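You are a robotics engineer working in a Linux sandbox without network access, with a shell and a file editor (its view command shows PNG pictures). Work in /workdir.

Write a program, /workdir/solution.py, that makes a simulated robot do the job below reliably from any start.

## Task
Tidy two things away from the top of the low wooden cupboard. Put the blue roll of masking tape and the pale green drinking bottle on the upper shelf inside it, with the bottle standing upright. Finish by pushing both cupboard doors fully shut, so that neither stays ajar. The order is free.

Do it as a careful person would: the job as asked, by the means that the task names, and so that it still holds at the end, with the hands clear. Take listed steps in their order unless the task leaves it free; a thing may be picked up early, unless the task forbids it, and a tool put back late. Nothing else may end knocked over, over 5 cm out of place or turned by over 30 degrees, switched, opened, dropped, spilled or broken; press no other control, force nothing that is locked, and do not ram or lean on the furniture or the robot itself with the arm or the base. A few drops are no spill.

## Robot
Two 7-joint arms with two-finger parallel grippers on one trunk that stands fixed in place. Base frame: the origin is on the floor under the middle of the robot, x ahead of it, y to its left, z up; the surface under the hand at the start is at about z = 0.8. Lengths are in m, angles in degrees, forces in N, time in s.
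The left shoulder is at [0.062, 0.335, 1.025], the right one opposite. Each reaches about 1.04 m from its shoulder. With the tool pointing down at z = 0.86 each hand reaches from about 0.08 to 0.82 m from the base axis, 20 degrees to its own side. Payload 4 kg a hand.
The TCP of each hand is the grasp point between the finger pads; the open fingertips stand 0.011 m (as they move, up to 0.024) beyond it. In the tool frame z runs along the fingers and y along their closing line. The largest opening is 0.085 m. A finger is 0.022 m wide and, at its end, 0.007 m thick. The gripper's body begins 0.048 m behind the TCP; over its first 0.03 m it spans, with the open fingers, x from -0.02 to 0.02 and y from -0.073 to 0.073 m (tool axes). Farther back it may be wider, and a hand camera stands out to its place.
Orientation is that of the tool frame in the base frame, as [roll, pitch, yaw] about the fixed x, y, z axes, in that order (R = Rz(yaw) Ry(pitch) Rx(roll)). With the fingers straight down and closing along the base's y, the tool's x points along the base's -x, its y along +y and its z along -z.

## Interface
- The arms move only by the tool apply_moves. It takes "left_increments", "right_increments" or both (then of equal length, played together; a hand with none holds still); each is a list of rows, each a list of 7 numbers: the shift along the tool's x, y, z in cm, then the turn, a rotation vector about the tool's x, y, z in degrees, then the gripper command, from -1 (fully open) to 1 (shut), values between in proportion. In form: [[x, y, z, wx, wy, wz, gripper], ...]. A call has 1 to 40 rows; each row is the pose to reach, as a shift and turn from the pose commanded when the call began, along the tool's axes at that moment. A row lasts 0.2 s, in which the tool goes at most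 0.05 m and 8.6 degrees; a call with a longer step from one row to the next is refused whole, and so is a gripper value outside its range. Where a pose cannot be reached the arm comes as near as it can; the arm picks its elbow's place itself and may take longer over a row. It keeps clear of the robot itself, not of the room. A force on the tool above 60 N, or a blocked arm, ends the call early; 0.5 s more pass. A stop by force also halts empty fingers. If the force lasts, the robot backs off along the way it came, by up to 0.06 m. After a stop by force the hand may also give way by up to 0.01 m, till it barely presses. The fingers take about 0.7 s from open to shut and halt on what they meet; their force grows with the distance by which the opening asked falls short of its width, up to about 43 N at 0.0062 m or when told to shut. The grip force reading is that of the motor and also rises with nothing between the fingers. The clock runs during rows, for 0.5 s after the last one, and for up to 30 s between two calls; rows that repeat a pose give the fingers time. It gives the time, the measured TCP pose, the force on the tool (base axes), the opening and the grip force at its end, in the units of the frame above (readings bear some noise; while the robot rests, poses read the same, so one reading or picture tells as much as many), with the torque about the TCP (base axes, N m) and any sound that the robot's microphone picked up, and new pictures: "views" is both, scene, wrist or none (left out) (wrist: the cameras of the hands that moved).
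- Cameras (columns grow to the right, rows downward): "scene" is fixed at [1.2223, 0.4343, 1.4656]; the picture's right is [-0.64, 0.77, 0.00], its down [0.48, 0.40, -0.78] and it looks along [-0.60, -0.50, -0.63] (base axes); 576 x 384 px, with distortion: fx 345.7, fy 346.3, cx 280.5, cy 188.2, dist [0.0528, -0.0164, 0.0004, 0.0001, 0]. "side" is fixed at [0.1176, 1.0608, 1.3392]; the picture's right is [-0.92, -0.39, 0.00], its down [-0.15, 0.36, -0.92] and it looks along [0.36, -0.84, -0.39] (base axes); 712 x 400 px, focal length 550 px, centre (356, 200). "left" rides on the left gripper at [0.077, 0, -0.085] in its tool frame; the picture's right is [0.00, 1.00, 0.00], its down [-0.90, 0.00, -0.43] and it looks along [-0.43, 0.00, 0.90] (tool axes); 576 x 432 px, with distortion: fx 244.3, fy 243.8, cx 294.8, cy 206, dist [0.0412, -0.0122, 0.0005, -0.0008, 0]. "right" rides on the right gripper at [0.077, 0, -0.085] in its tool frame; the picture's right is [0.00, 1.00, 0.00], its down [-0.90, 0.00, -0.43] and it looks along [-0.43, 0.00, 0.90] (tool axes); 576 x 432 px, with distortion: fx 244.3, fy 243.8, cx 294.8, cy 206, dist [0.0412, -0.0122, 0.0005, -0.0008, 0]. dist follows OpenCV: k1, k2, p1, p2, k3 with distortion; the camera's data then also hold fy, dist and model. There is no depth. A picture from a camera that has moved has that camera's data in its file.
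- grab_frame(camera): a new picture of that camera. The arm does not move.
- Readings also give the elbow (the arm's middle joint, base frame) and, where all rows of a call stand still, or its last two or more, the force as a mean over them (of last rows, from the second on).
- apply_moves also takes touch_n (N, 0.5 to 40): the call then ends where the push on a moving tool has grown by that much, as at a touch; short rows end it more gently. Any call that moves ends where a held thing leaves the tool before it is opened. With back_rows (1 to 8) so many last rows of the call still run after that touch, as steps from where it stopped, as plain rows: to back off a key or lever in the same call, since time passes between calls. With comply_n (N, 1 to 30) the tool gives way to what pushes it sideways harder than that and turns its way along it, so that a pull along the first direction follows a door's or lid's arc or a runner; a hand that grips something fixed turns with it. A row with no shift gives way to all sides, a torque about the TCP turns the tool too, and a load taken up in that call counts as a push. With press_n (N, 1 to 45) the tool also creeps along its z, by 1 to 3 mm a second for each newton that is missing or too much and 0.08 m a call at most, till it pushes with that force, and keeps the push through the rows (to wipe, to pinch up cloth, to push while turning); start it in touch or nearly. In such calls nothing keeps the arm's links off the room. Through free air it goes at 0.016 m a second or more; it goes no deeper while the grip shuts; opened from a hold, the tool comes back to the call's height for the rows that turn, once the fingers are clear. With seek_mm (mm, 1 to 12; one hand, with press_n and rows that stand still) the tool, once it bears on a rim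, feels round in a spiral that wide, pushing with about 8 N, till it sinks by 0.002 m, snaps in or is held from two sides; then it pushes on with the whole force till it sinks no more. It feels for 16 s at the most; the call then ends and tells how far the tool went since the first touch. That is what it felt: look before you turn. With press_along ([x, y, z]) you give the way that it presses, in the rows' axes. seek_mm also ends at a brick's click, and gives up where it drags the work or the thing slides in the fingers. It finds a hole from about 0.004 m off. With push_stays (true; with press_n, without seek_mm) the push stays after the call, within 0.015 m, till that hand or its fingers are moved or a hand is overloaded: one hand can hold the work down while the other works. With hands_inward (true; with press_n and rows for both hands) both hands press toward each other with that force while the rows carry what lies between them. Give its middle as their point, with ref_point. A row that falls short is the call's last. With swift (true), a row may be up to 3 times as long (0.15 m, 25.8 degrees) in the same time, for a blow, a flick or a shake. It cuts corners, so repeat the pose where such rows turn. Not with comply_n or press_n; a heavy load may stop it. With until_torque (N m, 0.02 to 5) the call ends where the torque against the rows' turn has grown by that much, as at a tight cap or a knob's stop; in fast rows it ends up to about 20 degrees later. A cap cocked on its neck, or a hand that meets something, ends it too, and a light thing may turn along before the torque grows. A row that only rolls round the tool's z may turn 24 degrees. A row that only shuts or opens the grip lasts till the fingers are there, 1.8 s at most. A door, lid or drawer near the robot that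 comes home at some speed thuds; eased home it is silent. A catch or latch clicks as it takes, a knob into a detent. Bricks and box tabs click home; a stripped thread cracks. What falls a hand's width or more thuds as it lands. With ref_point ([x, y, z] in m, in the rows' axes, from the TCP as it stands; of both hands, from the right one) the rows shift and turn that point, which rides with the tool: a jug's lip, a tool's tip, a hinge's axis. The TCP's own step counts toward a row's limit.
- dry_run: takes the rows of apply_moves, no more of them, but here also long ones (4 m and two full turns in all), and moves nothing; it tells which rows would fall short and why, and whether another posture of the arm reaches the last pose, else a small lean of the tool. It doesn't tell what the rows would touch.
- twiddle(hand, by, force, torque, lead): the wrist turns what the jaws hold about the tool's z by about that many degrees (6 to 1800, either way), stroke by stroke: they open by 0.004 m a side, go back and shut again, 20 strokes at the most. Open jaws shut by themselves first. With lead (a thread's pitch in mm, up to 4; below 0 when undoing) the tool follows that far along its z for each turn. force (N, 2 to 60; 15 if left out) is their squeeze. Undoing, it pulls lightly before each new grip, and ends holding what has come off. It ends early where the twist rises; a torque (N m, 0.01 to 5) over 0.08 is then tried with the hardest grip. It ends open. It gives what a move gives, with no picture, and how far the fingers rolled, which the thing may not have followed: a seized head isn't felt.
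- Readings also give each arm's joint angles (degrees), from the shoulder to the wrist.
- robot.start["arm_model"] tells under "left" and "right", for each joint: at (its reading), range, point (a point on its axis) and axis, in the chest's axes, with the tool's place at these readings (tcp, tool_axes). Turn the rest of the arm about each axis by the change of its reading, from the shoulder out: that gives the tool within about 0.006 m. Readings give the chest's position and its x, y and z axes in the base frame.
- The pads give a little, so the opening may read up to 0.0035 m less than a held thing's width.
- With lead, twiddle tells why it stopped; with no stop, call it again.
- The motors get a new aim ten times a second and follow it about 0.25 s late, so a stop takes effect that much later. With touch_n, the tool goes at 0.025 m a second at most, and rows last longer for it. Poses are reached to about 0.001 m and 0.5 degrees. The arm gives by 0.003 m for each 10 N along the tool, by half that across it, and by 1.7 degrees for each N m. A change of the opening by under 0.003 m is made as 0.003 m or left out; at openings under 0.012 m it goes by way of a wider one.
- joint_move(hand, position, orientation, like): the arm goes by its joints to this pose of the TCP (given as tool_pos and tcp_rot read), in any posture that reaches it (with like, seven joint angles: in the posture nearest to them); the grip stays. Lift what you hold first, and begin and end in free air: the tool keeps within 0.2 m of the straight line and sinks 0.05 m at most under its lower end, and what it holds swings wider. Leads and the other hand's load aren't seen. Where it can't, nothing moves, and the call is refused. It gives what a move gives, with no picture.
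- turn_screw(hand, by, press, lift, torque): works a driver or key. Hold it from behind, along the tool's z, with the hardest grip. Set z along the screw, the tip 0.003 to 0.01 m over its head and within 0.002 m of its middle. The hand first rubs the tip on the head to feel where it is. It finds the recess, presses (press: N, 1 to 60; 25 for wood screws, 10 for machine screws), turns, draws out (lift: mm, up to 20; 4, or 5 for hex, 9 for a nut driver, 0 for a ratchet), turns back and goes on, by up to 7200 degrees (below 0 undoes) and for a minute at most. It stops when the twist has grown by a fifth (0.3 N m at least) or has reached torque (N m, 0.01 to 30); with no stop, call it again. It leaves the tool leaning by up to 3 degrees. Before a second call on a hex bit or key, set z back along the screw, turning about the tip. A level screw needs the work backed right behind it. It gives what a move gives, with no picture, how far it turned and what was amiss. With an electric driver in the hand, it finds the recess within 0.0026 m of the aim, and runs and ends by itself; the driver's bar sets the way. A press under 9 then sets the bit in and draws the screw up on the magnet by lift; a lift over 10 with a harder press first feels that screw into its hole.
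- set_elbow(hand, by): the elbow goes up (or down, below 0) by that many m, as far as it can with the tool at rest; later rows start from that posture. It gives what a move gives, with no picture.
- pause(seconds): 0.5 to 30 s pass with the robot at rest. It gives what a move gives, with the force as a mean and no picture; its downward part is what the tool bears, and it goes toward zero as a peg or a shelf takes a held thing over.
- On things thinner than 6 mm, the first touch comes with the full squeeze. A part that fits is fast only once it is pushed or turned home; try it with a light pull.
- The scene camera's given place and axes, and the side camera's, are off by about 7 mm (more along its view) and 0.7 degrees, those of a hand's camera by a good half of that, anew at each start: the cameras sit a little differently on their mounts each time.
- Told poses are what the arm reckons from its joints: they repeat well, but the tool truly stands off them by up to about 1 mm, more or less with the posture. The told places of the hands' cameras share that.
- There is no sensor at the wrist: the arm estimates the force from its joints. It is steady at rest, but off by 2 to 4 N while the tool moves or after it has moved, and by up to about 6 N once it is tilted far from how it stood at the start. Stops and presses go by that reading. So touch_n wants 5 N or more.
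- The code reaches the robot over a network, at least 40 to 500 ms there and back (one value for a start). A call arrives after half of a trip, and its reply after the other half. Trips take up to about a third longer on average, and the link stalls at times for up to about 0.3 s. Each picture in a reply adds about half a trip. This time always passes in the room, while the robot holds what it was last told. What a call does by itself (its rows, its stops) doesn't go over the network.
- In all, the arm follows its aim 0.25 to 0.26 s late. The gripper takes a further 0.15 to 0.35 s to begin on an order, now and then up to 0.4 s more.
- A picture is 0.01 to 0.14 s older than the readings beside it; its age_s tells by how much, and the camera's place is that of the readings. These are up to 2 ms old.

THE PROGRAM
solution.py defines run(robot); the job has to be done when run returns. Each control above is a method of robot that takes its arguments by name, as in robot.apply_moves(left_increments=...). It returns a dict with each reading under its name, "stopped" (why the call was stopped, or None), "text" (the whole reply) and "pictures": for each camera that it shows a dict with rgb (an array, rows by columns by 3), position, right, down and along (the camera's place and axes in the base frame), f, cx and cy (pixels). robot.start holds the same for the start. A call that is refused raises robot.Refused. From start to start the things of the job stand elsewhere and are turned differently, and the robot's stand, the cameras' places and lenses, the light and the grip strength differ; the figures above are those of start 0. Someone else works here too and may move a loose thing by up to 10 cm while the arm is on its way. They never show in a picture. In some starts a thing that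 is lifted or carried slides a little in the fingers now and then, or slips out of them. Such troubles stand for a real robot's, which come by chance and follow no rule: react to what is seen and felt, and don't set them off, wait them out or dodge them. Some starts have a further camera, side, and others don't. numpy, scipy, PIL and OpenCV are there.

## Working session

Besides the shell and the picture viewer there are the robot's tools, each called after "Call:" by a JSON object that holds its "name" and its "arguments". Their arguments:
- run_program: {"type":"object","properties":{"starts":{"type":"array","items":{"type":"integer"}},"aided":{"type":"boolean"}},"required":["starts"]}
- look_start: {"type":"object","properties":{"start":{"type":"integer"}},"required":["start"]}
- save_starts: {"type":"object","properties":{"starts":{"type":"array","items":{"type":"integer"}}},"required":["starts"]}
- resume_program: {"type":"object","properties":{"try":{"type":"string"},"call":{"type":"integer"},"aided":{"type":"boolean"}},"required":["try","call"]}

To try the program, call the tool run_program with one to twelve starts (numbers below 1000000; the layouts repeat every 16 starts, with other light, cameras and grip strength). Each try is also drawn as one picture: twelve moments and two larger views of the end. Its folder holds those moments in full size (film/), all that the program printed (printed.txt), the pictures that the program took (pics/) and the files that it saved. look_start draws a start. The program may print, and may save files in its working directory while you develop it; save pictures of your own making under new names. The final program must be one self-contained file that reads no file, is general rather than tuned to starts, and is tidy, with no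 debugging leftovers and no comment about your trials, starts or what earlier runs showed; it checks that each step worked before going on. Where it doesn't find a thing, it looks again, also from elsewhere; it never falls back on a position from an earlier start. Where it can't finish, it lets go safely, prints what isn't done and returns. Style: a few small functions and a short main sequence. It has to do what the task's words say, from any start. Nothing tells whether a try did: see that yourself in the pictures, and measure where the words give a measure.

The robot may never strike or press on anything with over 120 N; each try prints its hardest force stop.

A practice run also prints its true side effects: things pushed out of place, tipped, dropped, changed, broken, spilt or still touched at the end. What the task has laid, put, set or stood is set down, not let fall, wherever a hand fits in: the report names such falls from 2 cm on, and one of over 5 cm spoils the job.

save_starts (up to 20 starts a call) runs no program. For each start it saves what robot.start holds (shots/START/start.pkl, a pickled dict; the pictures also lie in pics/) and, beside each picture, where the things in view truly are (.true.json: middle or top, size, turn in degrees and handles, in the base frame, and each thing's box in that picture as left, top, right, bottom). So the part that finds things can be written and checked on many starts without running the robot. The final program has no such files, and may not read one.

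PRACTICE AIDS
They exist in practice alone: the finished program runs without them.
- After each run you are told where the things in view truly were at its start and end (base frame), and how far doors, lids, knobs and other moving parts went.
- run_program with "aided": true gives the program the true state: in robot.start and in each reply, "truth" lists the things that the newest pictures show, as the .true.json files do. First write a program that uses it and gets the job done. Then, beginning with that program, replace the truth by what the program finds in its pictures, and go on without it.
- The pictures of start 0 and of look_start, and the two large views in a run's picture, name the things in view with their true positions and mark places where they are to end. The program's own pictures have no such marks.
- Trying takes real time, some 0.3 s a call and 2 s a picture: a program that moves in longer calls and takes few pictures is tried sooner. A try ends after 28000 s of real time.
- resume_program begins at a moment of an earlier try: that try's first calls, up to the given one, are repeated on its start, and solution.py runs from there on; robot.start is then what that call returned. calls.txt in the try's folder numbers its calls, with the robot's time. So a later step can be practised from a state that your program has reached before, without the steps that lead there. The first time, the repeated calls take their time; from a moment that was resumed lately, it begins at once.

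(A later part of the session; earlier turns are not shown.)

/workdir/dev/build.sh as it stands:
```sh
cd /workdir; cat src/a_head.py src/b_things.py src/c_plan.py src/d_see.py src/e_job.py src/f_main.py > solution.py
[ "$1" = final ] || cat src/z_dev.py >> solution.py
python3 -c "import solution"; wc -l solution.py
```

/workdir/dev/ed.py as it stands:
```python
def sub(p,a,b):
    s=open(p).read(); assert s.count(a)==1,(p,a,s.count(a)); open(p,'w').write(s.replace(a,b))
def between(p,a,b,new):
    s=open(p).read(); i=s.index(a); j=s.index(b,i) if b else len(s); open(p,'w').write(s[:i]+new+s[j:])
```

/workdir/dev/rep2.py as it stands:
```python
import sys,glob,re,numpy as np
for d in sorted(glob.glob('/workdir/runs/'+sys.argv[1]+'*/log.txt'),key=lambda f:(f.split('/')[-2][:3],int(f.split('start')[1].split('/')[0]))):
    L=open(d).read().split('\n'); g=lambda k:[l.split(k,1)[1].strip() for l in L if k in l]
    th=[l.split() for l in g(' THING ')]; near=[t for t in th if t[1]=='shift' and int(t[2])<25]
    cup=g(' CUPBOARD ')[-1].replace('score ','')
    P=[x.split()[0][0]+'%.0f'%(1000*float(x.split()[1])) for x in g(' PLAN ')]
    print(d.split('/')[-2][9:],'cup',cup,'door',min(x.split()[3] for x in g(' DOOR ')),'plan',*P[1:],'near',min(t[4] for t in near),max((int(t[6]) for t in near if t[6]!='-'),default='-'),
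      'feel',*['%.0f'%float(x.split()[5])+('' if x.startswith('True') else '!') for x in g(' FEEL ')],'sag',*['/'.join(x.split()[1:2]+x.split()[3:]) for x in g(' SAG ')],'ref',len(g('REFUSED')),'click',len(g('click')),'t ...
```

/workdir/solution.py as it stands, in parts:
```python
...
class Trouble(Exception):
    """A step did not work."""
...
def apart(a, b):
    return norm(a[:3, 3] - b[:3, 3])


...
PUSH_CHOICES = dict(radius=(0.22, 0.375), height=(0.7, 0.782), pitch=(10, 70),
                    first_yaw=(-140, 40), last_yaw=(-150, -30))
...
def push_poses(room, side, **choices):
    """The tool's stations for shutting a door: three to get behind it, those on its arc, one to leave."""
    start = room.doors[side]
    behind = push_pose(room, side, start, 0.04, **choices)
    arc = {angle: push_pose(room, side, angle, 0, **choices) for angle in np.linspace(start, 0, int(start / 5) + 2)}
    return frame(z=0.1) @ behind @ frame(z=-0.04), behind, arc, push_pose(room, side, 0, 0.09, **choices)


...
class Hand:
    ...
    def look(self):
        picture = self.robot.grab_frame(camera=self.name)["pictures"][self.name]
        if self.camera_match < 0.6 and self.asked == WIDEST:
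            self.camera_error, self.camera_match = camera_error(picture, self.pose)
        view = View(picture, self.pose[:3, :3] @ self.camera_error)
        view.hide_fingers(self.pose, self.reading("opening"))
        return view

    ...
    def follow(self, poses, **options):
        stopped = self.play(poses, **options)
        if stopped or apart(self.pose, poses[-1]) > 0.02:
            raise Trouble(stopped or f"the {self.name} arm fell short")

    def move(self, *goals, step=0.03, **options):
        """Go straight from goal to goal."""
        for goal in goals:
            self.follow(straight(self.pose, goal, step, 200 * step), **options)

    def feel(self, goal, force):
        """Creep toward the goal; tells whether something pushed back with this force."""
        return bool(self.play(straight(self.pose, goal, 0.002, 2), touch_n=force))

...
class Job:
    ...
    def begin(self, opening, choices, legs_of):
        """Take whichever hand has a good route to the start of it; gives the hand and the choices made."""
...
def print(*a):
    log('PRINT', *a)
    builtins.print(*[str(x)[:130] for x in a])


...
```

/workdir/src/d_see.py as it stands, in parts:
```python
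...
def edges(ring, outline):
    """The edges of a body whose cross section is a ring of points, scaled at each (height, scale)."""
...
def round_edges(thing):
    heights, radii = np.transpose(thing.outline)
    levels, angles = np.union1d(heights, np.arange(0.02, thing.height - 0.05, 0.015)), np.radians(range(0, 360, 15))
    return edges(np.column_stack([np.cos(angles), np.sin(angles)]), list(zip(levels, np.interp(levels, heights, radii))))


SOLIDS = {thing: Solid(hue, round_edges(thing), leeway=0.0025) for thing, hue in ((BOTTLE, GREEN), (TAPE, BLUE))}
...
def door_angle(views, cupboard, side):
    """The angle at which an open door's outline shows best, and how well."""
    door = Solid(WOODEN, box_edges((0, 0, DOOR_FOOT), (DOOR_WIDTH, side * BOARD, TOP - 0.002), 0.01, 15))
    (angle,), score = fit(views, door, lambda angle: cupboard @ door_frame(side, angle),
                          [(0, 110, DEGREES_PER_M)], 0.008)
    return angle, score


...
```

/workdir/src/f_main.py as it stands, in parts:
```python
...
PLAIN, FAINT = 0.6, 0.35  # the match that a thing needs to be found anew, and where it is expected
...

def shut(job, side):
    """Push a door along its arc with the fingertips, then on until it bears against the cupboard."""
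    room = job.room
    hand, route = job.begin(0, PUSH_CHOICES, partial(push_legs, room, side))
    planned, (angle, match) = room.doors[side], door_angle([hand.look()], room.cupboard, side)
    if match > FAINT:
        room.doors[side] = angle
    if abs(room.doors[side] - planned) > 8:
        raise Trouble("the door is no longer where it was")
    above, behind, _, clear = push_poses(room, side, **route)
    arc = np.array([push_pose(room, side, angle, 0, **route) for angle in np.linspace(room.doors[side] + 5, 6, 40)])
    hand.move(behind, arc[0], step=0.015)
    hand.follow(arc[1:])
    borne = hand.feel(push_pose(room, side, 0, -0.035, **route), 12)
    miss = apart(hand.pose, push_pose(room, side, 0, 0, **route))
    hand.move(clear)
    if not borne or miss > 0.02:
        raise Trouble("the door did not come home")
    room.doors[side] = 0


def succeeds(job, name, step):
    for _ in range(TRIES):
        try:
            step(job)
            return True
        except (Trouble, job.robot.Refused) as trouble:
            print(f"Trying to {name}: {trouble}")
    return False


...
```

Call:
{"name": "run_program", "arguments": {"starts": [52,54,55,56,57,58,59,60,61,62,63,64], "aided": true}}

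```text
start 52: the program ran to its end; ended at 360 s after 108 calls; force stops 0; side effects: none; picture: runs/025_start52/film.png
truly, at the start (base frame, m): masking tape middle [0.617, -0.01, 0.812], turned 53.0 degrees; top store cupboard shelf top [0.845, 0.145, 0.449], turned -135.0 degrees; green drinking bottle middle [0.933, 0.089, 0.899], turned 40.0 degrees; left store cupboard door middle [0.778, 0.624, 0.441], turned to 60.0 degrees (shut 0.0, open 108.0); right store cupboard door middle [0.367, 0.211, 0.441], turned to 60.0 degrees (shut 0.0, open 108.0)
truly, at the end (base frame, m): masking tape middle [0.797, 0.242, 0.461], turned 111.0 degrees; top store cupboard shelf top [0.845, 0.145, 0.449], turned -135.0 degrees; green drinking bottle middle [0.826, 0.102, 0.548], turned 48.0 degrees; left store cupboard door middle [0.839, 0.433, 0.441], turned to -0.0 degrees (shut 0.0, open 108.0); right store cupboard door middle [0.557, 0.151, 0.441], turned to -0.0 degrees (shut 0.0, open 108.0)
truly, parts that move: left store cupboard door turns from 0 (shut) to 108 (open) degrees: 60 at the start, -0 to 60 on the way, -0 at the end; right store cupboard door turns from 0 (shut) to 108 (open) degrees: 60 at the start, 0 to 60 on the way, -0 at the end
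Done.

start 54: the program ran to its end; ended at 358 s after 112 calls; force stops 0; side effects: none; picture: runs/025_start54/film.png
truly, at the start (base frame, m): masking tape middle [0.364, -0.475, 0.812], turned -25.0 degrees; top store cupboard shelf top [0.65, -0.445, 0.449], turned 180.0 degrees; green drinking bottle middle [0.516, -0.436, 0.899], turned -140.0 degrees; left store cupboard door middle [0.941, -0.06, 0.441], turned to 60.0 degrees (shut 0.0, open 108.0); right store cupboard door middle [0.359, -0.06, 0.441], turned to 60.0 degrees (shut 0.0, open 108.0); bottle cap middle [0.516, -0.436, 0.99], turned -140.0 degrees
truly, at the end (base frame, m): masking tape middle [0.682, -0.342, 0.461], turned 44.0 degrees; top store cupboard shelf top [0.65, -0.445, 0.449], turned 180.0 degrees; green drinking bottle middle [0.592, -0.45, 0.548], turned -158.0 degrees; left store cupboard door middle [0.849, -0.237, 0.441], turned to -0.0 degrees (shut 0.0, open 108.0); right store cupboard door middle [0.451, -0.237, 0.441], turned to -0.0 degrees (shut 0.0, open 108.0)
truly, parts that move: left store cupboard door turns from 0 (shut) to 108 (open) degrees: 60 at the start, -0 to 60 on the way, -0 at the end; right store cupboard door turns from 0 (shut) to 108 (open) degrees: 60 at the start, 0 to 60 on the way, -0 at the end
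Done.

start 55: the program ran to its end; ended at 390 s after 112 calls; force stops 0; side effects: none; picture: runs/025_start55/film.png
truly, at the start (base frame, m): masking tape middle [0.746, -0.156, 0.812], turned 38.0 degrees; top store cupboard shelf top [0.845, 0.145, 0.449], turned -135.0 degrees; green drinking bottle middle [0.491, 0.025, 0.899], turned 23.0 degrees; left store cupboard door middle [0.778, 0.624, 0.441], turned to 60.0 degrees (shut 0.0, open 108.0); right store cupboard door middle [0.367, 0.211, 0.441], turned to 60.0 degrees (shut 0.0, open 108.0); bottle cap middle [0.491, 0.025, 0.99], turned 23.0 degrees
truly, at the end (base frame, m): masking tape middle [0.797, 0.252, 0.461], turned 49.0 degrees; top store cupboard shelf top [0.845, 0.145, 0.449], turned -135.0 degrees; green drinking bottle middle [0.814, 0.111, 0.548], turned 66.0 degrees; left store cupboard door middle [0.839, 0.433, 0.441], turned to -0.0 degrees (shut 0.0, open 108.0); right store cupboard door middle [0.557, 0.151, 0.441], turned to -0.0 degrees (shut 0.0, open 108.0)
truly, parts that move: left store cupboard door turns from 0 (shut) to 108 (open) degrees: 60 at the start, -0 to 60 on the way, -0 at the end; right store cupboard door turns from 0 (shut) to 108 (open) degrees: 60 at the start, 0 to 60 on the way, -0 at the end
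Done.

start 56: the program ran to its end; ended at 480 s after 141 calls; force stops 0; side effects: none; picture: runs/025_start56/film.png
truly, at the start (base frame, m): masking tape middle [0.809, -0.079, 0.812], turned 163.0 degrees; top store cupboard shelf top [0.88, 0.11, 0.449], turned -135.0 degrees; green drinking bottle middle [0.562, -0.09, 0.899], turned -68.0 degrees; left store cupboard door middle [0.814, 0.588, 0.441], turned to 60.0 degrees (shut 0.0, open 108.0); right store cupboard door middle [0.402, 0.176, 0.441], turned to 60.0 degrees (shut 0.0, open 108.0)
truly, at the end (base frame, m): masking tape middle [0.837, 0.218, 0.461], turned -160.0 degrees; top store cupboard shelf top [0.88, 0.11, 0.449], turned -135.0 degrees; green drinking bottle middle [0.851, 0.072, 0.548], turned -18.0 degrees; left store cupboard door middle [0.874, 0.398, 0.441], turned to -0.0 degrees (shut 0.0, open 108.0); right store cupboard door middle [0.592, 0.116, 0.441], turned to -0.0 degrees (shut 0.0, open 108.0)
truly, parts that move: left store cupboard door turns from 0 (shut) to 108 (open) degrees: 60 at the start, -0 to 60 on the way, -0 at the end; right store cupboard door turns from 0 (shut) to 108 (open) degrees: 60 at the start, 0 to 60 on the way, -0 at the end
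Trying to shelve the bottle: the bottle hangs too low to pass over the shelf
Done.

start 57: the program ran to its end; ended at 440 s after 123 calls; force stops 0; side effects: none; picture: runs/025_start57/film.png
truly, at the start (base frame, m): masking tape middle [0.692, -0.061, 0.812], turned -83.0 degrees; top store cupboard shelf top [0.845, 0.216, 0.449], turned -135.0 degrees; green drinking bottle middle [0.626, 0.218, 0.899], turned -48.0 degrees; left store cupboard door middle [0.779, 0.694, 0.441], turned to 60.0 degrees (shut 0.0, open 108.0); right store cupboard door middle [0.367, 0.282, 0.441], turned to 60.0 degrees (shut 0.0, open 108.0); bottle cap middle [0.627, 0.218, 0.99], turned -48.0 degrees
truly, at the end (base frame, m): masking tape middle [0.795, 0.314, 0.461], turned -89.0 degrees; top store cupboard shelf top [0.845, 0.216, 0.449], turned -135.0 degrees; green drinking bottle middle [0.821, 0.178, 0.548], turned -20.0 degrees; left store cupboard door middle [0.839, 0.504, 0.441], turned to -0.0 degrees (shut 0.0, open 108.0); right store cupboard door middle [0.557, 0.222, 0.441], turned to -0.0 degrees (shut 0.0, open 108.0)
truly, parts that move: left store cupboard door turns from 0 (shut) to 108 (open) degrees: 60 at the start, -0 to 60 on the way, -0 at the end; right store cupboard door turns from 0 (shut) to 108 (open) degrees: 60 at the start, 0 to 60 on the way, -0 at the end
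Trying to shelve the tape: the tape is no longer where it was
Done.

start 58: the program ran to its end; ended at 348 s after 106 calls; force stops 0; side effects: none; picture: runs/025_start58/film.png
truly, at the start (base frame, m): masking tape middle [0.779, -0.068, 0.812], turned -24.0 degrees; top store cupboard shelf top [0.845, 0.145, 0.449], turned -135.0 degrees; green drinking bottle middle [0.624, 0.161, 0.899], turned 121.0 degrees; left store cupboard door middle [0.778, 0.624, 0.441], turned to 60.0 degrees (shut 0.0, open 108.0); right store cupboard door middle [0.367, 0.211, 0.441], turned to 60.0 degrees (shut 0.0, open 108.0); bottle cap middle [0.624, 0.161, 0.99], turned 121.0 degrees
truly, at the end (base frame, m): masking tape middle [0.795, 0.244, 0.461], turned -23.0 degrees; top store cupboard shelf top [0.845, 0.145, 0.449], turned -135.0 degrees; green drinking bottle middle [0.826, 0.1, 0.548], turned 153.0 degrees; left store cupboard door middle [0.839, 0.433, 0.441], turned to -0.0 degrees (shut 0.0, open 108.0); right store cupboard door middle [0.557, 0.151, 0.441], turned to -0.0 degrees (shut 0.0, open 108.0)
truly, parts that move: left store cupboard door turns from 0 (shut) to 108 (open) degrees: 60 at the start, -0 to 60 on the way, -0 at the end; right store cupboard door turns from 0 (shut) to 108 (open) degrees: 60 at the start, 0 to 60 on the way, -0 at the end
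Done.

start 59: the program ran to its end; ended at 439 s after 122 calls; force stops 0; side effects: none; picture: runs/025_start59/film.png
truly, at the start (base frame, m): masking tape middle [0.879, 0.027, 0.812], turned -38.0 degrees; top store cupboard shelf top [0.88, 0.181, 0.449], turned -135.0 degrees; green drinking bottle middle [0.66, 0.191, 0.899], turned 46.0 degrees; left store cupboard door middle [0.814, 0.659, 0.441], turned to 60.0 degrees (shut 0.0, open 108.0); right store cupboard door middle [0.402, 0.247, 0.441], turned to 60.0 degrees (shut 0.0, open 108.0); bottle cap middle [0.66, 0.191, 0.99], turned 46.0 degrees
truly, at the end (base frame, m): masking tape middle [0.83, 0.279, 0.461], turned -60.0 degrees; top store cupboard shelf top [0.88, 0.181, 0.449], turned -135.0 degrees; green drinking bottle middle [0.867, 0.143, 0.548], turned 75.0 degrees; left store cupboard door middle [0.874, 0.469, 0.441], turned to -0.0 degrees (shut 0.0, open 108.0); right store cupboard door middle [0.592, 0.187, 0.441], turned to -0.0 degrees (shut 0.0, open 108.0)
truly, parts that move: left store cupboard door turns from 0 (shut) to 108 (open) degrees: 60 at the start, -0 to 60 on the way, -0 at the end; right store cupboard door turns from 0 (shut) to 108 (open) degrees: 60 at the start, 0 to 60 on the way, -0 at the end
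Trying to shelve the tape: the tape is no longer where it was
Done.

start 60: the program ran to its end; ended at 447 s after 118 calls; force stops 0; side effects: none; picture: runs/025_start60/film.png
truly, at the start (base frame, m): masking tape middle [0.584, -0.072, 0.812], turned 38.0 degrees; top store cupboard shelf top [0.845, 0.145, 0.449], turned -135.0 degrees; green drinking bottle middle [0.649, 0.058, 0.899], turned 115.0 degrees; left store cupboard door middle [0.778, 0.624, 0.441], turned to 60.0 degrees (shut 0.0, open 108.0); right store cupboard door middle [0.367, 0.211, 0.441], turned to 60.0 degrees (shut 0.0, open 108.0)
truly, at the end (base frame, m): masking tape middle [0.802, 0.245, 0.461], turned 50.0 degrees; top store cupboard shelf top [0.845, 0.145, 0.449], turned -135.0 degrees; green drinking bottle middle [0.815, 0.11, 0.548], turned 143.0 degrees; left store cupboard door middle [0.839, 0.433, 0.441], turned to -0.0 degrees (shut 0.0, open 108.0); right store cupboard door middle [0.557, 0.151, 0.441], turned to -0.0 degrees (shut 0.0, open 108.0)
truly, parts that move: left store cupboard door turns from 0 (shut) to 108 (open) degrees: 60 at the start, -0 to 60 on the way, -0 at the end; right store cupboard door turns from 0 (shut) to 108 (open) degrees: 60 at the start, 0 to 60 on the way, -0 at the end
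Trying to shelve the tape: the tape is no longer where it was
Done.

start 61: the program ran to its end; ended at 376 s after 107 calls; force stops 0; side effects: none; picture: runs/025_start61/film.png
truly, at the start (base frame, m): masking tape middle [0.618, -0.485, 0.812], turned 155.0 degrees; top store cupboard shelf top [0.65, -0.445, 0.449], turned 180.0 degrees; green drinking bottle middle [0.539, -0.282, 0.899], turned 94.0 degrees; left store cupboard door middle [0.941, -0.06, 0.441], turned to 60.0 degrees (shut 0.0, open 108.0); right store cupboard door middle [0.359, -0.06, 0.441], turned to 60.0 degrees (shut 0.0, open 108.0); bottle cap middle [0.539, -0.282, 0.99], turned 94.0 degrees
truly, at the end (base frame, m): masking tape middle [0.695, -0.339, 0.461], turned 123.0 degrees; top store cupboard shelf top [0.65, -0.445, 0.449], turned 180.0 degrees; green drinking bottle middle [0.623, -0.442, 0.548], turned 62.0 degrees; left store cupboard door middle [0.849, -0.237, 0.441], turned to -0.0 degrees (shut 0.0, open 108.0); right store cupboard door middle [0.451, -0.237, 0.441], turned to -0.0 degrees (shut 0.0, open 108.0)
truly, parts that move: left store cupboard door turns from 0 (shut) to 108 (open) degrees: 60 at the start, -0 to 60 on the way, -0 at the end; right store cupboard door turns from 0 (shut) to 108 (open) degrees: 60 at the start, 0 to 60 on the way, -0 at the end
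Done.

start 62: the program ran to its end; ended at 403 s after 124 calls; force stops 0; side effects: none; picture: runs/025_start62/film.png
truly, at the start (base frame, m): masking tape middle [0.397, -0.567, 0.812], turned 25.0 degrees; top store cupboard shelf top [0.7, -0.445, 0.449], turned 180.0 degrees; green drinking bottle middle [0.345, -0.392, 0.899], turned 125.0 degrees; left store cupboard door middle [0.991, -0.06, 0.441], turned to 60.0 degrees (shut 0.0, open 108.0); right store cupboard door middle [0.409, -0.06, 0.441], turned to 60.0 degrees (shut 0.0, open 108.0); bottle cap middle [0.345, -0.392, 0.99], turned 125.0 degrees
truly, at the end (base frame, m): masking tape middle [0.738, -0.34, 0.461], turned 28.0 degrees; top store cupboard shelf top [0.7, -0.445, 0.449], turned 180.0 degrees; green drinking bottle middle [0.678, -0.45, 0.548], turned 128.0 degrees; left store cupboard door middle [0.899, -0.237, 0.441], turned to -0.0 degrees (shut 0.0, open 108.0); right store cupboard door middle [0.501, -0.237, 0.441], turned to -0.0 degrees (shut 0.0, open 108.0)
truly, parts that move: left store cupboard door turns from 0 (shut) to 108 (open) degrees: 60 at the start, -0 to 60 on the way, -0 at the end; right store cupboard door turns from 0 (shut) to 108 (open) degrees: 60 at the start, 0 to 60 on the way, -0 at the end
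Trying to shelve the tape: the tape is no longer where it was
Done.

start 63: the program ran to its end; ended at 491 s after 139 calls; force stops 0; side effects: none; picture: runs/025_start63/film.png
truly, at the start (base frame, m): masking tape middle [0.358, -0.48, 0.812], turned 160.0 degrees; top store cupboard shelf top [0.65, -0.445, 0.449], turned 180.0 degrees; green drinking bottle middle [0.447, -0.309, 0.899], turned 65.0 degrees; left store cupboard door middle [0.941, -0.06, 0.441], turned to 60.0 degrees (shut 0.0, open 108.0); right store cupboard door middle [0.359, -0.06, 0.441], turned to 60.0 degrees (shut 0.0, open 108.0); bottle cap middle [0.447, -0.309, 0.99], turned 65.0 degrees
truly, at the end (base frame, m): masking tape middle [0.601, -0.342, 0.461], turned -148.0 degrees; top store cupboard shelf top [0.65, -0.445, 0.449], turned 180.0 degrees; green drinking bottle middle [0.644, -0.453, 0.548], turned 51.0 degrees; left store cupboard door middle [0.849, -0.237, 0.441], turned to -0.0 degrees (shut 0.0, open 108.0); right store cupboard door middle [0.451, -0.237, 0.441], turned to -0.0 degrees (shut 0.0, open 108.0)
truly, parts that move: left store cupboard door turns from 0 (shut) to 108 (open) degrees: 60 at the start, -0 to 60 on the way, -0 at the end; right store cupboard door turns from 0 (shut) to 108 (open) degrees: 60 at the start, 0 to 60 on the way, -0 at the end
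Trying to shelve the bottle: the bottle hangs too low to pass over the shelf
Done.

start 64: the program ran to its end; ended at 362 s after 112 calls; force stops 0; side effects: none; picture: runs/025_start64/film.png
truly, at the start (base frame, m): masking tape middle [0.409, -0.524, 0.812], turned 128.0 degrees; top store cupboard shelf top [0.65, -0.445, 0.449], turned 180.0 degrees; green drinking bottle middle [0.454, -0.302, 0.899], turned 149.0 degrees; left store cupboard door middle [0.941, -0.06, 0.441], turned to 60.0 degrees (shut 0.0, open 108.0); right store cupboard door middle [0.359, -0.06, 0.441], turned to 60.0 degrees (shut 0.0, open 108.0); bottle cap middle [0.454, -0.302, 0.99], turned 149.0 degrees
truly, at the end (base frame, m): masking tape middle [0.687, -0.348, 0.461], turned 152.0 degrees; top store cupboard shelf top [0.65, -0.445, 0.449], turned 180.0 degrees; green drinking bottle middle [0.61, -0.461, 0.548], turned 123.0 degrees; left store cupboard door middle [0.849, -0.237, 0.441], turned to -0.0 degrees (shut 0.0, open 108.0); right store cupboard door middle [0.451, -0.237, 0.441], turned to -0.0 degrees (shut 0.0, open 108.0)
truly, parts that move: left store cupboard door turns from 0 (shut) to 108 (open) degrees: 60 at the start, -0 to 60 on the way, -0 at the end; right store cupboard door turns from 0 (shut) to 108 (open) degrees: 60 at the start, 0 to 60 on the way, -0 at the end
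Done.
```

```bash
cd /workdir; python3 dev/rep2.py 025 | cut -c1-230; for s in 56 63; do grep -B5 -A6 "SAG bottle [2-9][0-9]" runs/025_start$s/log.txt | sed 's/ q \[[^]]*\]//; s/.left sto.*//' | cut -c1-130; done
```

```text
52 cup 3 2 -7 -0.6 0.70 door 0.67 plan l35 l32 l15 r31 r-300 l20 l20 near 0.56 2 feel 162 163 43 44 sag -1/-0/0 4/0/4 ref 0 click 2 thud 0 |
54 cup 3 -11 -0 -0.1 0.67 door 0.44 plan l-35 r4 r33 r35 r40 r0 l14 l14 near 0.64 5 feel 160 173 38 35 sag 1/1/0 -4/4/11 ref 0 click 2 thud 0 |
55 cup 3 -2 -1 -0.3 0.62 door 0.55 plan l35 l35 l16 r32 r-300 l21 l20 near 0.67 2 feel 165 164 37 38 sag 5/5/1 2/0/3 ref 0 click 2 thud 0 |
56 cup 3 3 -4 -0.4 0.64 door 0.64 plan l34 l34 l24 r-29 l23 l22 r35 r-300 l21 l21 near 0.61 5 feel 111 164 176 40 41 sag 38/38/0 6/3/0 4/3/10 ref 0 click 2 thud 0 | the bottle: the bottle hangs too low to pas
57 cup 3 0 -4 -0.2 0.70 door 0.63 plan l35 l34 l34 l20 r25 r-300 l19 l18 near 0.61 2 feel 166 160 42 44 sag 2/-1/0 2/-1/1 ref 0 click 2 thud 0 | the tape: the tape is no longer where it wa
58 cup 3 -5 -5 -0.3 0.69 door 0.60 plan l35 l35 l16 r32 r-300 l20 l20 near 0.61 4 feel 163 162 41 42 sag 2/1/0 4/1/0 ref 0 click 2 thud 0 |
59 cup 3 3 -5 0.1 0.68 door 0.61 plan l35 l30 l32 l20 r28 r-300 l17 l17 near 0.65 3 feel 159 162 42 43 sag 4/1/0 4/-0/0 ref 0 click 2 thud 0 | the tape: the tape is no longer where it wa
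60 cup 3 -5 -7 -0.2 0.63 door 0.63 plan l35 l35 l30 l16 r32 r-300 l19 l19 near 0.62 3 feel 159 164 44 44 sag 0/0/0 3/-0/0 ref 0 click 2 thud 0 | the tape: the tape is no longer where it wa
61 cup 3 12 0 -1.2 0.63 door 0.50 plan l-38 r19 r32 r25 r38 r0 l16 l16 near 0.60 2 feel 163 172 34 35 sag 2/2/1 5/1/4 ref 0 click 2 thud 0 |
62 cup 3 -1 -6 -0.1 0.65 door 0.56 plan l-300 r17 r16 r20 l-44 r21 r20 l-153 r23 r40 r-4 l14 l14 near 0.61 2 feel 161 162 42 39 sag 1/-0/0 -0/-1/1 ref 0 click 2 thud 0 | the tape: the tape is no longer where it wa
63 cup 3 -4 -5 0.3 0.68 door 0.55 plan l-38 r23 r23 r25 r25 r40 r0 l16 l15 near 0.63 2 feel 90 169 163 43 40 sag 37/35/2 1/1/0 0/-1/1 ref 0 click 2 thud 0 | the bottle: the bottle hangs too low to pas
64 cup 3 -4 -12 -0.6 0.62 door 0.48 plan l-42 r25 r35 r38 r0 l13 l12 near 0.65 5 feel 161 161 48 48 sag 1/-0/0 3/1/1 ref 0 click 2 thud 0 |
98.2 left rows 7  p [0.5617, -0.0835, 0.9867] F [3.4, -3.0, -4.0] op 0.0673  []
100.8 left rows 40  p [0.683, 0.2913, 0.987] F [2.7, 0.3, -3.4] op 0.0673  []
109.5 left rows 18  p [0.7384, 0.4582, 0.9874] F [1.6, 0.1, -4.2] op 0.0673  []
113.9 left rows 14  p [0.6791, 0.2922, 0.6159] F [2.9, 0.6, -4.3] op 0.0673  []
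117.6 snap 9 left {'masking ': ([0.809, -0.079, 0.812], 0), 'green dr': ([0.684, 0.287, 0.55], 0), 
117.6 SAG bottle 38 true 38 0
117.6 left rows 1  p [0.6802, 0.2918, 0.6158] F [3.1, 0.7, -3.1] op 0.0673  []
118.9 left rows 16  p [0.7376, 0.4595, 1.0573] F [-0.1, 1.3, -4.5] op 0.0673  []
123.0 left rows 20  p [0.5623, -0.0836, 1.0578] F [3.2, -1.1, -3.2] op 0.0673  []
127.8 left rows 40 7 p [0.562, -0.0836, 0.9781] F [3.8, -1.6, -2.9] op 0.0673  []
136.5 left rows 40 7 p [0.5624, -0.0836, 0.9687] F [4.2, -1.0, -1.7] op 0.0673 stopped in row 9 (left hand): the force on the tool
139.0 snap 10 left {'masking ': ([0.809, -0.079, 0.812], 0), 'green dr': ([0.563, -0.09, 0.899], 1), 
115.9 right rows 2  p [0.4447, -0.3048, 0.9274] F [1.2, 2.2, 1.9] op 0.0688  []
119.0 right rows 8  p [0.4437, -0.3063, 1.0071] F [0.6, 0.7, -3.6] op 0.0681  []
121.6 right rows 32  p [0.7268, -0.1617, 1.0068] F [-0.2, 0.8, -1.7] op 0.0681  []
128.9 right rows 14  p [0.8425, -0.1517, 0.6176] F [1.7, 0.3, -1.8] op 0.0672  []
132.7 snap 9 right {'masking ': ([0.358, -0.48, 0.812], 0), 'green dr': ([0.847, -0.156, 0.555], 2), 
132.7 SAG bottle 37 true 35 2
132.7 right rows 1  p [0.8422, -0.1513, 0.6158] F [-0.9, 0.3, -3.2] op 0.0672  []
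135.2 right rows 16  p [0.7272, -0.163, 1.0777] F [2.2, 3.3, -4.2] op 0.0672  []
139.4 right rows 11  p [0.4443, -0.3051, 1.075] F [1.6, 3.4, -2.7] op 0.0672  []
143.2 right rows 40 7 p [0.4441, -0.3057, 0.9952] F [1.6, 1.6, -3.1] op 0.0672  []
152.2 right rows 40 7 p [0.4441, -0.3045, 0.9652] F [0.8, 0.8, -3.2] op 0.0672 stopped in row 17 (right hand): the force on the to
156.6 snap 10 right {'masking ': ([0.358, -0.48, 0.812], 0), 'green dr': ([0.447, -0.31, 0.9], 2), 
```

```bash
cd /workdir && grep -h -B1 "click" runs/025_start5[24]/log.txt | sed 's/ q \[[^]]*\]//' | cut -c1-210; grep -h "click" runs/025_*/log.txt runs/019_*/log.txt | grep -vc "stopped in row"; awk 'length > 120' solution.py | head
```

```text
255.0 right rows 2  p [0.3143, 0.2135, 0.7961] F [-0.1, 0.5, -1.4] op 0.0  []
256.0 right rows 39  p [0.5344, 0.1969, 0.7951] F [-1.8, 2.4, -0.8] op 0.0  ['heard: click']
--
329.8 left rows 1  p [0.622, 0.7274, 0.7921] F [2.2, 0.6, 0.3] op 0.0  []
330.6 left rows 39  p [0.6795, 0.3631, 0.7921] F [2.2, -1.2, -1.7] op 0.0  ['heard: click']
--
259.3 right rows 2  p [0.3216, -0.0222, 0.7939] F [4.7, 0.4, 1.0] op 0.0  []
260.3 right rows 39  p [0.4568, -0.1823, 0.7949] F [3.7, -0.9, 1.7] op 0.0  ['heard: click']
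--
332.1 left rows 2  p [0.8905, 0.1341, 0.7906] F [1.0, -0.3, 0.7] op 0.0  []
333.2 left rows 39  p [0.6663, -0.162, 0.7918] F [-1.0, 0.5, 0.5] op 0.0  ['heard: click']
48
    return edges(np.column_stack([np.cos(angles), np.sin(angles)]), list(zip(levels, np.interp(levels, heights, radii))))
        pickle.dump(dict(pic=r['pictures'][camera], truth=th, tool=hand and hand.pose, hand=camera, tag=str(_S['n']), cupboard=_S['C'],
                         opening=hand and hand.asked, est=job.room and job.room.cupboard), open(f"snap_{_S['n']:03d}_{camera}.pkl", 'wb'))
        log('snap', _S['n'], camera, {k[:8]: (v.get('centre'), v.get('tilt', v.get('now'))) for k, v in th.items() if k in NAMES.values() or 'door' in k})
        log(h, *what, 'p', r[h + '_tool_pos'], 'q', np.round(r[h + '_joint angles']), 'F', r[h + '_ft_force'], 'op', r[h + '_opening'], (r['stopped'] or '')[:90],
        log('CUPBOARD', len(views), f"{D[0,3]*1000:.0f} {D[1,3]*1000:.0f} {np.degrees(np.arctan2(D[1,0],D[0,0])):.1f} score {r[1]:.2f}")
    log('THING', thing.name, 'wide' if across > .2 else f'shift {1000*apart(r[0], middle):.0f}', f'score {r[1]:.2f}', 'err', f"{1000*norm(r[0][:2,3]-t['centre'][:2]):.0f}" if t else '-')
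_wrap(G, 'sag', lambda r, v, thing, pose: log('SAG', thing.name, '%.0f' % (1000 * r), 'true', (lambda t: t and '%.0f %s' % (1000 * (pose[2, 3] + (0.099 if thing is BOTTLE else 0.012) - t['centre'][2]), t.get('tilt')))(_S['truth'].get(NAMES[thing]))))
_wrap(G, 'find_clutter', lambda r, v, c, *a: log('CLUTTER', [(inv(c) @ inv(b[0]))[:2, 3].round(2).tolist() + b[1][:2].round(2).tolist() for b in r]))
_wrap(Job, 'plan', lambda r, *a: log('PLAN', r[1].name, round(r[0], 3), np.degrees(r[2]).round(), {k: round(float(v), 3) for k, v in r[3].items()}))
```

```bash
cd /workdir && python3 - <<'E'
import sys; sys.path.insert(0,'dev')
from ed import *
between('src/f_main.py','def shut(','def succeeds(','''def push_home(job, hand, side, route):
    """Push a door along its arc, then on until it bears against the cupboard; tells whether it is shut."""
    at_angle = partial(push_pose, job.room, side, **route)
    _, behind, _, clear = push_poses(job.room, side, **route)
    arc = np.array([at_angle(angle, 0) for angle in np.linspace(job.room.doors[side] + 5, 6, 40)])
    hand.move(behind, arc[0], step=0.015)
    hand.follow(arc[1:])
    latched = "click" in job.now["text"]
    borne = hand.feel(at_angle(0, -0.035), 12)
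    miss = apart(hand.pose, at_angle(0, 0))
    hand.move(clear)
    return borne and miss < (0.03 if latched else 0.02)


def shut(job, side):
    room = job.room
    hand, route = job.begin(0, PUSH_CHOICES, partial(push_legs, room, side))
    planned, (angle, match) = room.doors[side], door_angle([hand.look()], room.cupboard, side)
    if match > FAINT:
        room.doors[side] = angle
    if abs(room.doors[side] - planned) > 8:
        raise Trouble("the door is no longer where it was")
    if not push_home(job, hand, side, route):
        raise Trouble("the door did not come home")
    room.doors[side] = 0


''')
sub('src/d_see.py','''    levels, angles = np.union1d(heights, np.arange(0.02, thing.height - 0.05, 0.015)), np.radians(range(0, 360, 15))
    return edges(np.column_stack([np.cos(angles), np.sin(angles)]), list(zip(levels, np.interp(levels, heights, radii))))
''','''    levels, angles = np.union1d(heights, np.arange(0.02, thing.height - 0.05, 0.015)), np.radians(range(0, 360, 15))
    circle = np.column_stack([np.cos(angles), np.sin(angles)])
    return edges(circle, list(zip(levels, np.interp(levels, heights, radii))))
''')
E
sh dev/build.sh final; python3 -m pyflakes solution.py 2>&1 | head; python3 - <<'E'
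import ast,re,collections
s=open('/workdir/solution.py').read()
names=collections.Counter(re.findall(r'[A-Za-z_]\w*',s))
t=ast.parse(s)
defs=[n.name for n in ast.walk(t) if isinstance(n,(ast.FunctionDef,ast.ClassDef))]+[n.id for n in ast.walk(t) if isinstance(n,ast.Name) and isinstance(n.ctx,ast.Store)]+[a.asname or a.name for n in ast.walk(t) if isinstance(n,(ast.Import,ast.ImportFrom)) for a in n.names]
print([d for d in set(defs) if names[d]<2]); print(max(map(len,s.split('\n'))))
E
sh dev/build.sh
```

```text
940 solution.py
python3.13: No module named pyflakes
['run']
119
1037 solution.py
```

Call:
{"name": "run_program", "arguments": {"starts": [200,201,202,203,204,205,206,207,208,209,210,211], "aided": true}}

```text
start 200: the program ran to its end; ended at 364 s after 105 calls; force stops 0; side effects: none; picture: runs/026_start200/film.png
truly, at the start (base frame, m): masking tape middle [0.809, -0.079, 0.812], turned 163.0 degrees; top store cupboard shelf top [0.88, 0.11, 0.449], turned -135.0 degrees; green drinking bottle middle [0.562, -0.09, 0.899], turned -68.0 degrees; left store cupboard door middle [0.814, 0.588, 0.441], turned to 60.0 degrees (shut 0.0, open 108.0); right store cupboard door middle [0.402, 0.176, 0.441], turned to 60.0 degrees (shut 0.0, open 108.0); bottle cap middle [0.562, -0.09, 0.99], turned -68.0 degrees
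truly, at the end (base frame, m): masking tape middle [0.85, 0.224, 0.461], turned 173.0 degrees; top store cupboard shelf top [0.88, 0.11, 0.449], turned -135.0 degrees; green drinking bottle middle [0.869, 0.094, 0.548], turned -12.0 degrees; left store cupboard door middle [0.874, 0.398, 0.441], turned to -0.0 degrees (shut 0.0, open 108.0); right store cupboard door middle [0.592, 0.116, 0.441], turned to -0.0 degrees (shut 0.0, open 108.0)
truly, parts that move: left store cupboard door turns from 0 (shut) to 108 (open) degrees: 60 at the start, -0 to 60 on the way, -0 at the end; right store cupboard door turns from 0 (shut) to 108 (open) degrees: 60 at the start, 0 to 60 on the way, -0 at the end
Done.

start 201: the program ran to its end; ended at 373 s after 105 calls; force stops 0; side effects: none; picture: runs/026_start201/film.png
truly, at the start (base frame, m): masking tape middle [0.692, -0.061, 0.812], turned -83.0 degrees; top store cupboard shelf top [0.845, 0.216, 0.449], turned -135.0 degrees; green drinking bottle middle [0.626, 0.218, 0.899], turned -48.0 degrees; left store cupboard door middle [0.778, 0.694, 0.441], turned to 60.0 degrees (shut 0.0, open 108.0); right store cupboard door middle [0.367, 0.282, 0.441], turned to 60.0 degrees (shut 0.0, open 108.0); bottle cap middle [0.626, 0.218, 0.99], turned -48.0 degrees
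truly, at the end (base frame, m): masking tape middle [0.795, 0.311, 0.461], turned -72.0 degrees; top store cupboard shelf top [0.845, 0.216, 0.449], turned -135.0 degrees; green drinking bottle middle [0.814, 0.172, 0.548], turned -23.0 degrees; left store cupboard door middle [0.838, 0.504, 0.441], turned to -0.0 degrees (shut 0.0, open 108.0); right store cupboard door middle [0.557, 0.222, 0.441], turned to -0.0 degrees (shut 0.0, open 108.0)
truly, parts that move: left store cupboard door turns from 0 (shut) to 108 (open) degrees: 60 at the start, -0 to 60 on the way, -0 at the end; right store cupboard door turns from 0 (shut) to 108 (open) degrees: 60 at the start, 0 to 60 on the way, -0 at the end
Done.

start 202: the program ran to its end; ended at 422 s after 123 calls; force stops 0; side effects: none; picture: runs/026_start202/film.png
truly, at the start (base frame, m): masking tape middle [0.779, -0.068, 0.812], turned -24.0 degrees; top store cupboard shelf top [0.845, 0.145, 0.449], turned -135.0 degrees; green drinking bottle middle [0.624, 0.161, 0.899], turned 121.0 degrees; left store cupboard door middle [0.779, 0.623, 0.441], turned to 60.0 degrees (shut 0.0, open 108.0); right store cupboard door middle [0.367, 0.211, 0.441], turned to 60.0 degrees (shut 0.0, open 108.0); bottle cap middle [0.624, 0.161, 0.99], turned 121.0 degrees
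truly, at the end (base frame, m): masking tape middle [0.8, 0.241, 0.461], turned -20.0 degrees; top store cupboard shelf top [0.845, 0.145, 0.449], turned -135.0 degrees; green drinking bottle middle [0.828, 0.108, 0.548], turned 148.0 degrees; left store cupboard door middle [0.839, 0.433, 0.441], turned to -0.0 degrees (shut 0.0, open 108.0); right store cupboard door middle [0.557, 0.151, 0.441], turned to -0.0 degrees (shut 0.0, open 108.0)
truly, parts that move: left store cupboard door turns from 0 (shut) to 108 (open) degrees: 60 at the start, -0 to 60 on the way, -0 at the end; right store cupboard door turns from 0 (shut) to 108 (open) degrees: 60 at the start, 0 to 60 on the way, -0 at the end
Trying to shelve the tape: stopped in row 4 (left hand): the held thing left the tool; the commanded pose is now the measured one
Done.

start 203: the program ran to its end; ended at 420 s after 124 calls; force stops 0; side effects: none; picture: runs/026_start203/film.png
truly, at the start (base frame, m): masking tape middle [0.879, 0.027, 0.812], turned -38.0 degrees; top store cupboard shelf top [0.88, 0.181, 0.449], turned -135.0 degrees; green drinking bottle middle [0.66, 0.191, 0.899], turned 46.0 degrees; left store cupboard door middle [0.814, 0.659, 0.441], turned to 60.0 degrees (shut 0.0, open 108.0); right store cupboard door middle [0.402, 0.247, 0.441], turned to 60.0 degrees (shut 0.0, open 108.0); bottle cap middle [0.66, 0.191, 0.99], turned 46.0 degrees
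truly, at the end (base frame, m): masking tape middle [0.826, 0.277, 0.461], turned -45.0 degrees; top store cupboard shelf top [0.88, 0.181, 0.449], turned -135.0 degrees; green drinking bottle middle [0.857, 0.153, 0.548], turned 75.0 degrees; left store cupboard door middle [0.874, 0.469, 0.441], turned to -0.0 degrees (shut 0.0, open 108.0); right store cupboard door middle [0.592, 0.187, 0.441], turned to -0.0 degrees (shut 0.0, open 108.0)
truly, parts that move: left store cupboard door turns from 0 (shut) to 108 (open) degrees: 60 at the start, -0 to 60 on the way, -0 at the end; right store cupboard door turns from 0 (shut) to 108 (open) degrees: 60 at the start, 0 to 60 on the way, -0 at the end
Trying to shelve the tape: the tape is no longer where it was
Done.

start 204: the program ran to its end; ended at 439 s after 125 calls; force stops 0; side effects: none; picture: runs/026_start204/film.png
truly, at the start (base frame, m): masking tape middle [0.584, -0.072, 0.812], turned 38.0 degrees; top store cupboard shelf top [0.845, 0.145, 0.449], turned -135.0 degrees; green drinking bottle middle [0.649, 0.058, 0.899], turned 115.0 degrees; left store cupboard door middle [0.779, 0.623, 0.441], turned to 60.0 degrees (shut 0.0, open 108.0); right store cupboard door middle [0.367, 0.211, 0.441], turned to 60.0 degrees (shut 0.0, open 108.0); bottle cap middle [0.649, 0.058, 0.99], turned 115.0 degrees
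truly, at the end (base frame, m): masking tape middle [0.794, 0.245, 0.461], turned 36.0 degrees; top store cupboard shelf top [0.845, 0.145, 0.449], turned -135.0 degrees; green drinking bottle middle [0.817, 0.109, 0.548], turned 145.0 degrees; left store cupboard door middle [0.839, 0.433, 0.441], turned to -0.0 degrees (shut 0.0, open 108.0); right store cupboard door middle [0.557, 0.151, 0.441], turned to -0.0 degrees (shut 0.0, open 108.0)
truly, parts that move: left store cupboard door turns from 0 (shut) to 108 (open) degrees: 60 at the start, -0 to 60 on the way, -0 at the end; right store cupboard door turns from 0 (shut) to 108 (open) degrees: 60 at the start, 0 to 60 on the way, -0 at the end
Trying to shelve the tape: the tape is no longer where it was
Done.

start 205: the program ran to its end; ended at 360 s after 110 calls; force stops 0; side effects: none; picture: runs/026_start205/film.png
truly, at the start (base frame, m): masking tape middle [0.618, -0.485, 0.812], turned 155.0 degrees; top store cupboard shelf top [0.65, -0.445, 0.449], turned 180.0 degrees; green drinking bottle middle [0.539, -0.282, 0.899], turned 94.0 degrees; left store cupboard door middle [0.941, -0.06, 0.441], turned to 60.0 degrees (shut 0.0, open 108.0); right store cupboard door middle [0.359, -0.06, 0.441], turned to 60.0 degrees (shut 0.0, open 108.0); bottle cap middle [0.539, -0.282, 0.99], turned 94.0 degrees
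truly, at the end (base frame, m): masking tape middle [0.602, -0.336, 0.461], turned 150.0 degrees; top store cupboard shelf top [0.65, -0.445, 0.449], turned 180.0 degrees; green drinking bottle middle [0.632, -0.466, 0.548], turned 65.0 degrees; left store cupboard door middle [0.849, -0.237, 0.441], turned to -0.0 degrees (shut 0.0, open 108.0); right store cupboard door middle [0.451, -0.237, 0.441], turned to -0.0 degrees (shut 0.0, open 108.0)
truly, parts that move: left store cupboard door turns from 0 (shut) to 108 (open) degrees: 60 at the start, -0 to 60 on the way, -0 at the end; right store cupboard door turns from 0 (shut) to 108 (open) degrees: 60 at the start, 0 to 60 on the way, -0 at the end
Done.

start 206: the program ran to its end; ended at 345 s after 107 calls; force stops 0; side effects: none; picture: runs/026_start206/film.png
truly, at the start (base frame, m): masking tape middle [0.397, -0.567, 0.812], turned 25.0 degrees; top store cupboard shelf top [0.7, -0.445, 0.449], turned 180.0 degrees; green drinking bottle middle [0.345, -0.392, 0.899], turned 125.0 degrees; left store cupboard door middle [0.991, -0.06, 0.441], turned to 60.0 degrees (shut 0.0, open 108.0); right store cupboard door middle [0.409, -0.06, 0.441], turned to 60.0 degrees (shut 0.0, open 108.0); bottle cap middle [0.345, -0.392, 0.99], turned 125.0 degrees
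truly, at the end (base frame, m): masking tape middle [0.733, -0.343, 0.461], turned 73.0 degrees; top store cupboard shelf top [0.7, -0.445, 0.449], turned 180.0 degrees; green drinking bottle middle [0.638, -0.45, 0.548], turned 123.0 degrees; left store cupboard door middle [0.899, -0.237, 0.441], turned to -0.0 degrees (shut 0.0, open 108.0); right store cupboard door middle [0.501, -0.237, 0.441], turned to -0.0 degrees (shut 0.0, open 108.0)
truly, parts that move: left store cupboard door turns from 0 (shut) to 108 (open) degrees: 60 at the start, -0 to 60 on the way, -0 at the end; right store cupboard door turns from 0 (shut) to 108 (open) degrees: 60 at the start, 0 to 60 on the way, -0 at the end
Done.

start 207: the program ran to its end; ended at 353 s after 106 calls; force stops 0; side effects: none; picture: runs/026_start207/film.png
truly, at the start (base frame, m): masking tape middle [0.358, -0.48, 0.812], turned 160.0 degrees; top store cupboard shelf top [0.65, -0.445, 0.449], turned 180.0 degrees; green drinking bottle middle [0.447, -0.309, 0.899], turned 65.0 degrees; left store cupboard door middle [0.941, -0.06, 0.441], turned to 60.0 degrees (shut 0.0, open 108.0); right store cupboard door middle [0.359, -0.06, 0.441], turned to 60.0 degrees (shut 0.0, open 108.0); bottle cap middle [0.447, -0.309, 0.99], turned 65.0 degrees
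truly, at the end (base frame, m): masking tape middle [0.611, -0.336, 0.461], turned -176.0 degrees; top store cupboard shelf top [0.65, -0.445, 0.449], turned 180.0 degrees; green drinking bottle middle [0.627, -0.455, 0.548], turned 51.0 degrees; left store cupboard door middle [0.849, -0.237, 0.441], turned to -0.0 degrees (shut 0.0, open 108.0); right store cupboard door middle [0.451, -0.237, 0.441], turned to -0.0 degrees (shut 0.0, open 108.0)
truly, parts that move: left store cupboard door turns from 0 (shut) to 108 (open) degrees: 60 at the start, -0 to 60 on the way, -0 at the end; right store cupboard door turns from 0 (shut) to 108 (open) degrees: 60 at the start, 0 to 60 on the way, -0 at the end
Done.

start 208: the program ran to its end; ended at 361 s after 109 calls; force stops 0; side effects: none; picture: runs/026_start208/film.png
truly, at the start (base frame, m): masking tape middle [0.409, -0.524, 0.812], turned 128.0 degrees; top store cupboard shelf top [0.65, -0.445, 0.449], turned 180.0 degrees; green drinking bottle middle [0.454, -0.302, 0.899], turned 149.0 degrees; left store cupboard door middle [0.941, -0.06, 0.441], turned to 60.0 degrees (shut 0.0, open 108.0); right store cupboard door middle [0.359, -0.06, 0.441], turned to 60.0 degrees (shut 0.0, open 108.0); bottle cap middle [0.454, -0.302, 0.99], turned 149.0 degrees
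truly, at the end (base frame, m): masking tape middle [0.686, -0.35, 0.461], turned 148.0 degrees; top store cupboard shelf top [0.65, -0.445, 0.449], turned 180.0 degrees; green drinking bottle middle [0.596, -0.456, 0.548], turned 131.0 degrees; left store cupboard door middle [0.849, -0.237, 0.441], turned to -0.0 degrees (shut 0.0, open 108.0); right store cupboard door middle [0.451, -0.237, 0.441], turned to -0.0 degrees (shut 0.0, open 108.0)
truly, parts that move: left store cupboard door turns from 0 (shut) to 108 (open) degrees: 60 at the start, -0 to 60 on the way, -0 at the end; right store cupboard door turns from 0 (shut) to 108 (open) degrees: 60 at the start, 0 to 60 on the way, -0 at the end
Done.

start 209: the program ran to its end; ended at 424 s after 118 calls; force stops 0; side effects: none; picture: runs/026_start209/film.png
truly, at the start (base frame, m): masking tape middle [0.684, 0.08, 0.812], turned 11.0 degrees; top store cupboard shelf top [0.88, 0.11, 0.449], turned -135.0 degrees; green drinking bottle middle [0.877, 0.271, 0.899], turned 43.0 degrees; left store cupboard door middle [0.814, 0.588, 0.441], turned to 60.0 degrees (shut 0.0, open 108.0); right store cupboard door middle [0.402, 0.176, 0.441], turned to 60.0 degrees (shut 0.0, open 108.0)
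truly, at the end (base frame, m): masking tape middle [0.835, 0.213, 0.461], turned 7.0 degrees; top store cupboard shelf top [0.88, 0.11, 0.449], turned -135.0 degrees; green drinking bottle middle [0.857, 0.083, 0.548], turned 57.0 degrees; left store cupboard door middle [0.874, 0.398, 0.441], turned to -0.0 degrees (shut 0.0, open 108.0); right store cupboard door middle [0.592, 0.116, 0.441], turned to -0.0 degrees (shut 0.0, open 108.0)
truly, parts that move: left store cupboard door turns from 0 (shut) to 108 (open) degrees: 60 at the start, -0 to 60 on the way, -0 at the end; right store cupboard door turns from 0 (shut) to 108 (open) degrees: 60 at the start, 0 to 60 on the way, -0 at the end
Trying to shelve the tape: the tape is no longer where it was
Done.

start 210: the program ran to its end; ended at 332 s after 102 calls; force stops 0; side effects: none; picture: runs/026_start210/film.png
truly, at the start (base frame, m): masking tape middle [0.427, -0.429, 0.812], turned -154.0 degrees; top store cupboard shelf top [0.7, -0.495, 0.449], turned 180.0 degrees; green drinking bottle middle [0.601, -0.479, 0.899], turned 15.0 degrees; left store cupboard door middle [0.991, -0.11, 0.441], turned to 60.0 degrees (shut 0.0, open 108.0); right store cupboard door middle [0.409, -0.11, 0.441], turned to 60.0 degrees (shut 0.0, open 108.0); bottle cap middle [0.601, -0.479, 0.99], turned 15.0 degrees
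truly, at the end (base frame, m): masking tape middle [0.728, -0.39, 0.461], turned -115.0 degrees; top store cupboard shelf top [0.7, -0.495, 0.449], turned 180.0 degrees; green drinking bottle middle [0.643, -0.503, 0.548], turned 10.0 degrees; left store cupboard door middle [0.899, -0.287, 0.441], turned to -0.0 degrees (shut 0.0, open 108.0); right store cupboard door middle [0.501, -0.287, 0.441], turned to -0.0 degrees (shut 0.0, open 108.0)
truly, parts that move: left store cupboard door turns from 0 (shut) to 108 (open) degrees: 60 at the start, -0 to 60 on the way, -0 at the end; right store cupboard door turns from 0 (shut) to 108 (open) degrees: 60 at the start, 0 to 60 on the way, -0 at the end
Done.

start 211: the program ran to its end; ended at 382 s after 105 calls; force stops 0; side effects: none; picture: runs/026_start211/film.png
truly, at the start (base frame, m): masking tape middle [0.706, -0.096, 0.812], turned 50.0 degrees; top store cupboard shelf top [0.845, 0.216, 0.449], turned -135.0 degrees; green drinking bottle middle [0.606, 0.149, 0.899], turned 87.0 degrees; left store cupboard door middle [0.778, 0.694, 0.441], turned to 60.0 degrees (shut 0.0, open 108.0); right store cupboard door middle [0.367, 0.282, 0.441], turned to 60.0 degrees (shut 0.0, open 108.0); bottle cap middle [0.606, 0.149, 0.99], turned 87.0 degrees
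truly, at the end (base frame, m): masking tape middle [0.793, 0.312, 0.461], turned 100.0 degrees; top store cupboard shelf top [0.845, 0.216, 0.449], turned -135.0 degrees; green drinking bottle middle [0.826, 0.178, 0.548], turned 125.0 degrees; left store cupboard door middle [0.838, 0.504, 0.441], turned to -0.0 degrees (shut 0.0, open 108.0); right store cupboard door middle [0.557, 0.222, 0.441], turned to -0.0 degrees (shut 0.0, open 108.0)
truly, parts that move: left store cupboard door turns from 0 (shut) to 108 (open) degrees: 60 at the start, -0 to 60 on the way, -0 at the end; right store cupboard door turns from 0 (shut) to 108 (open) degrees: 60 at the start, 0 to 60 on the way, -0 at the end
Done.
```

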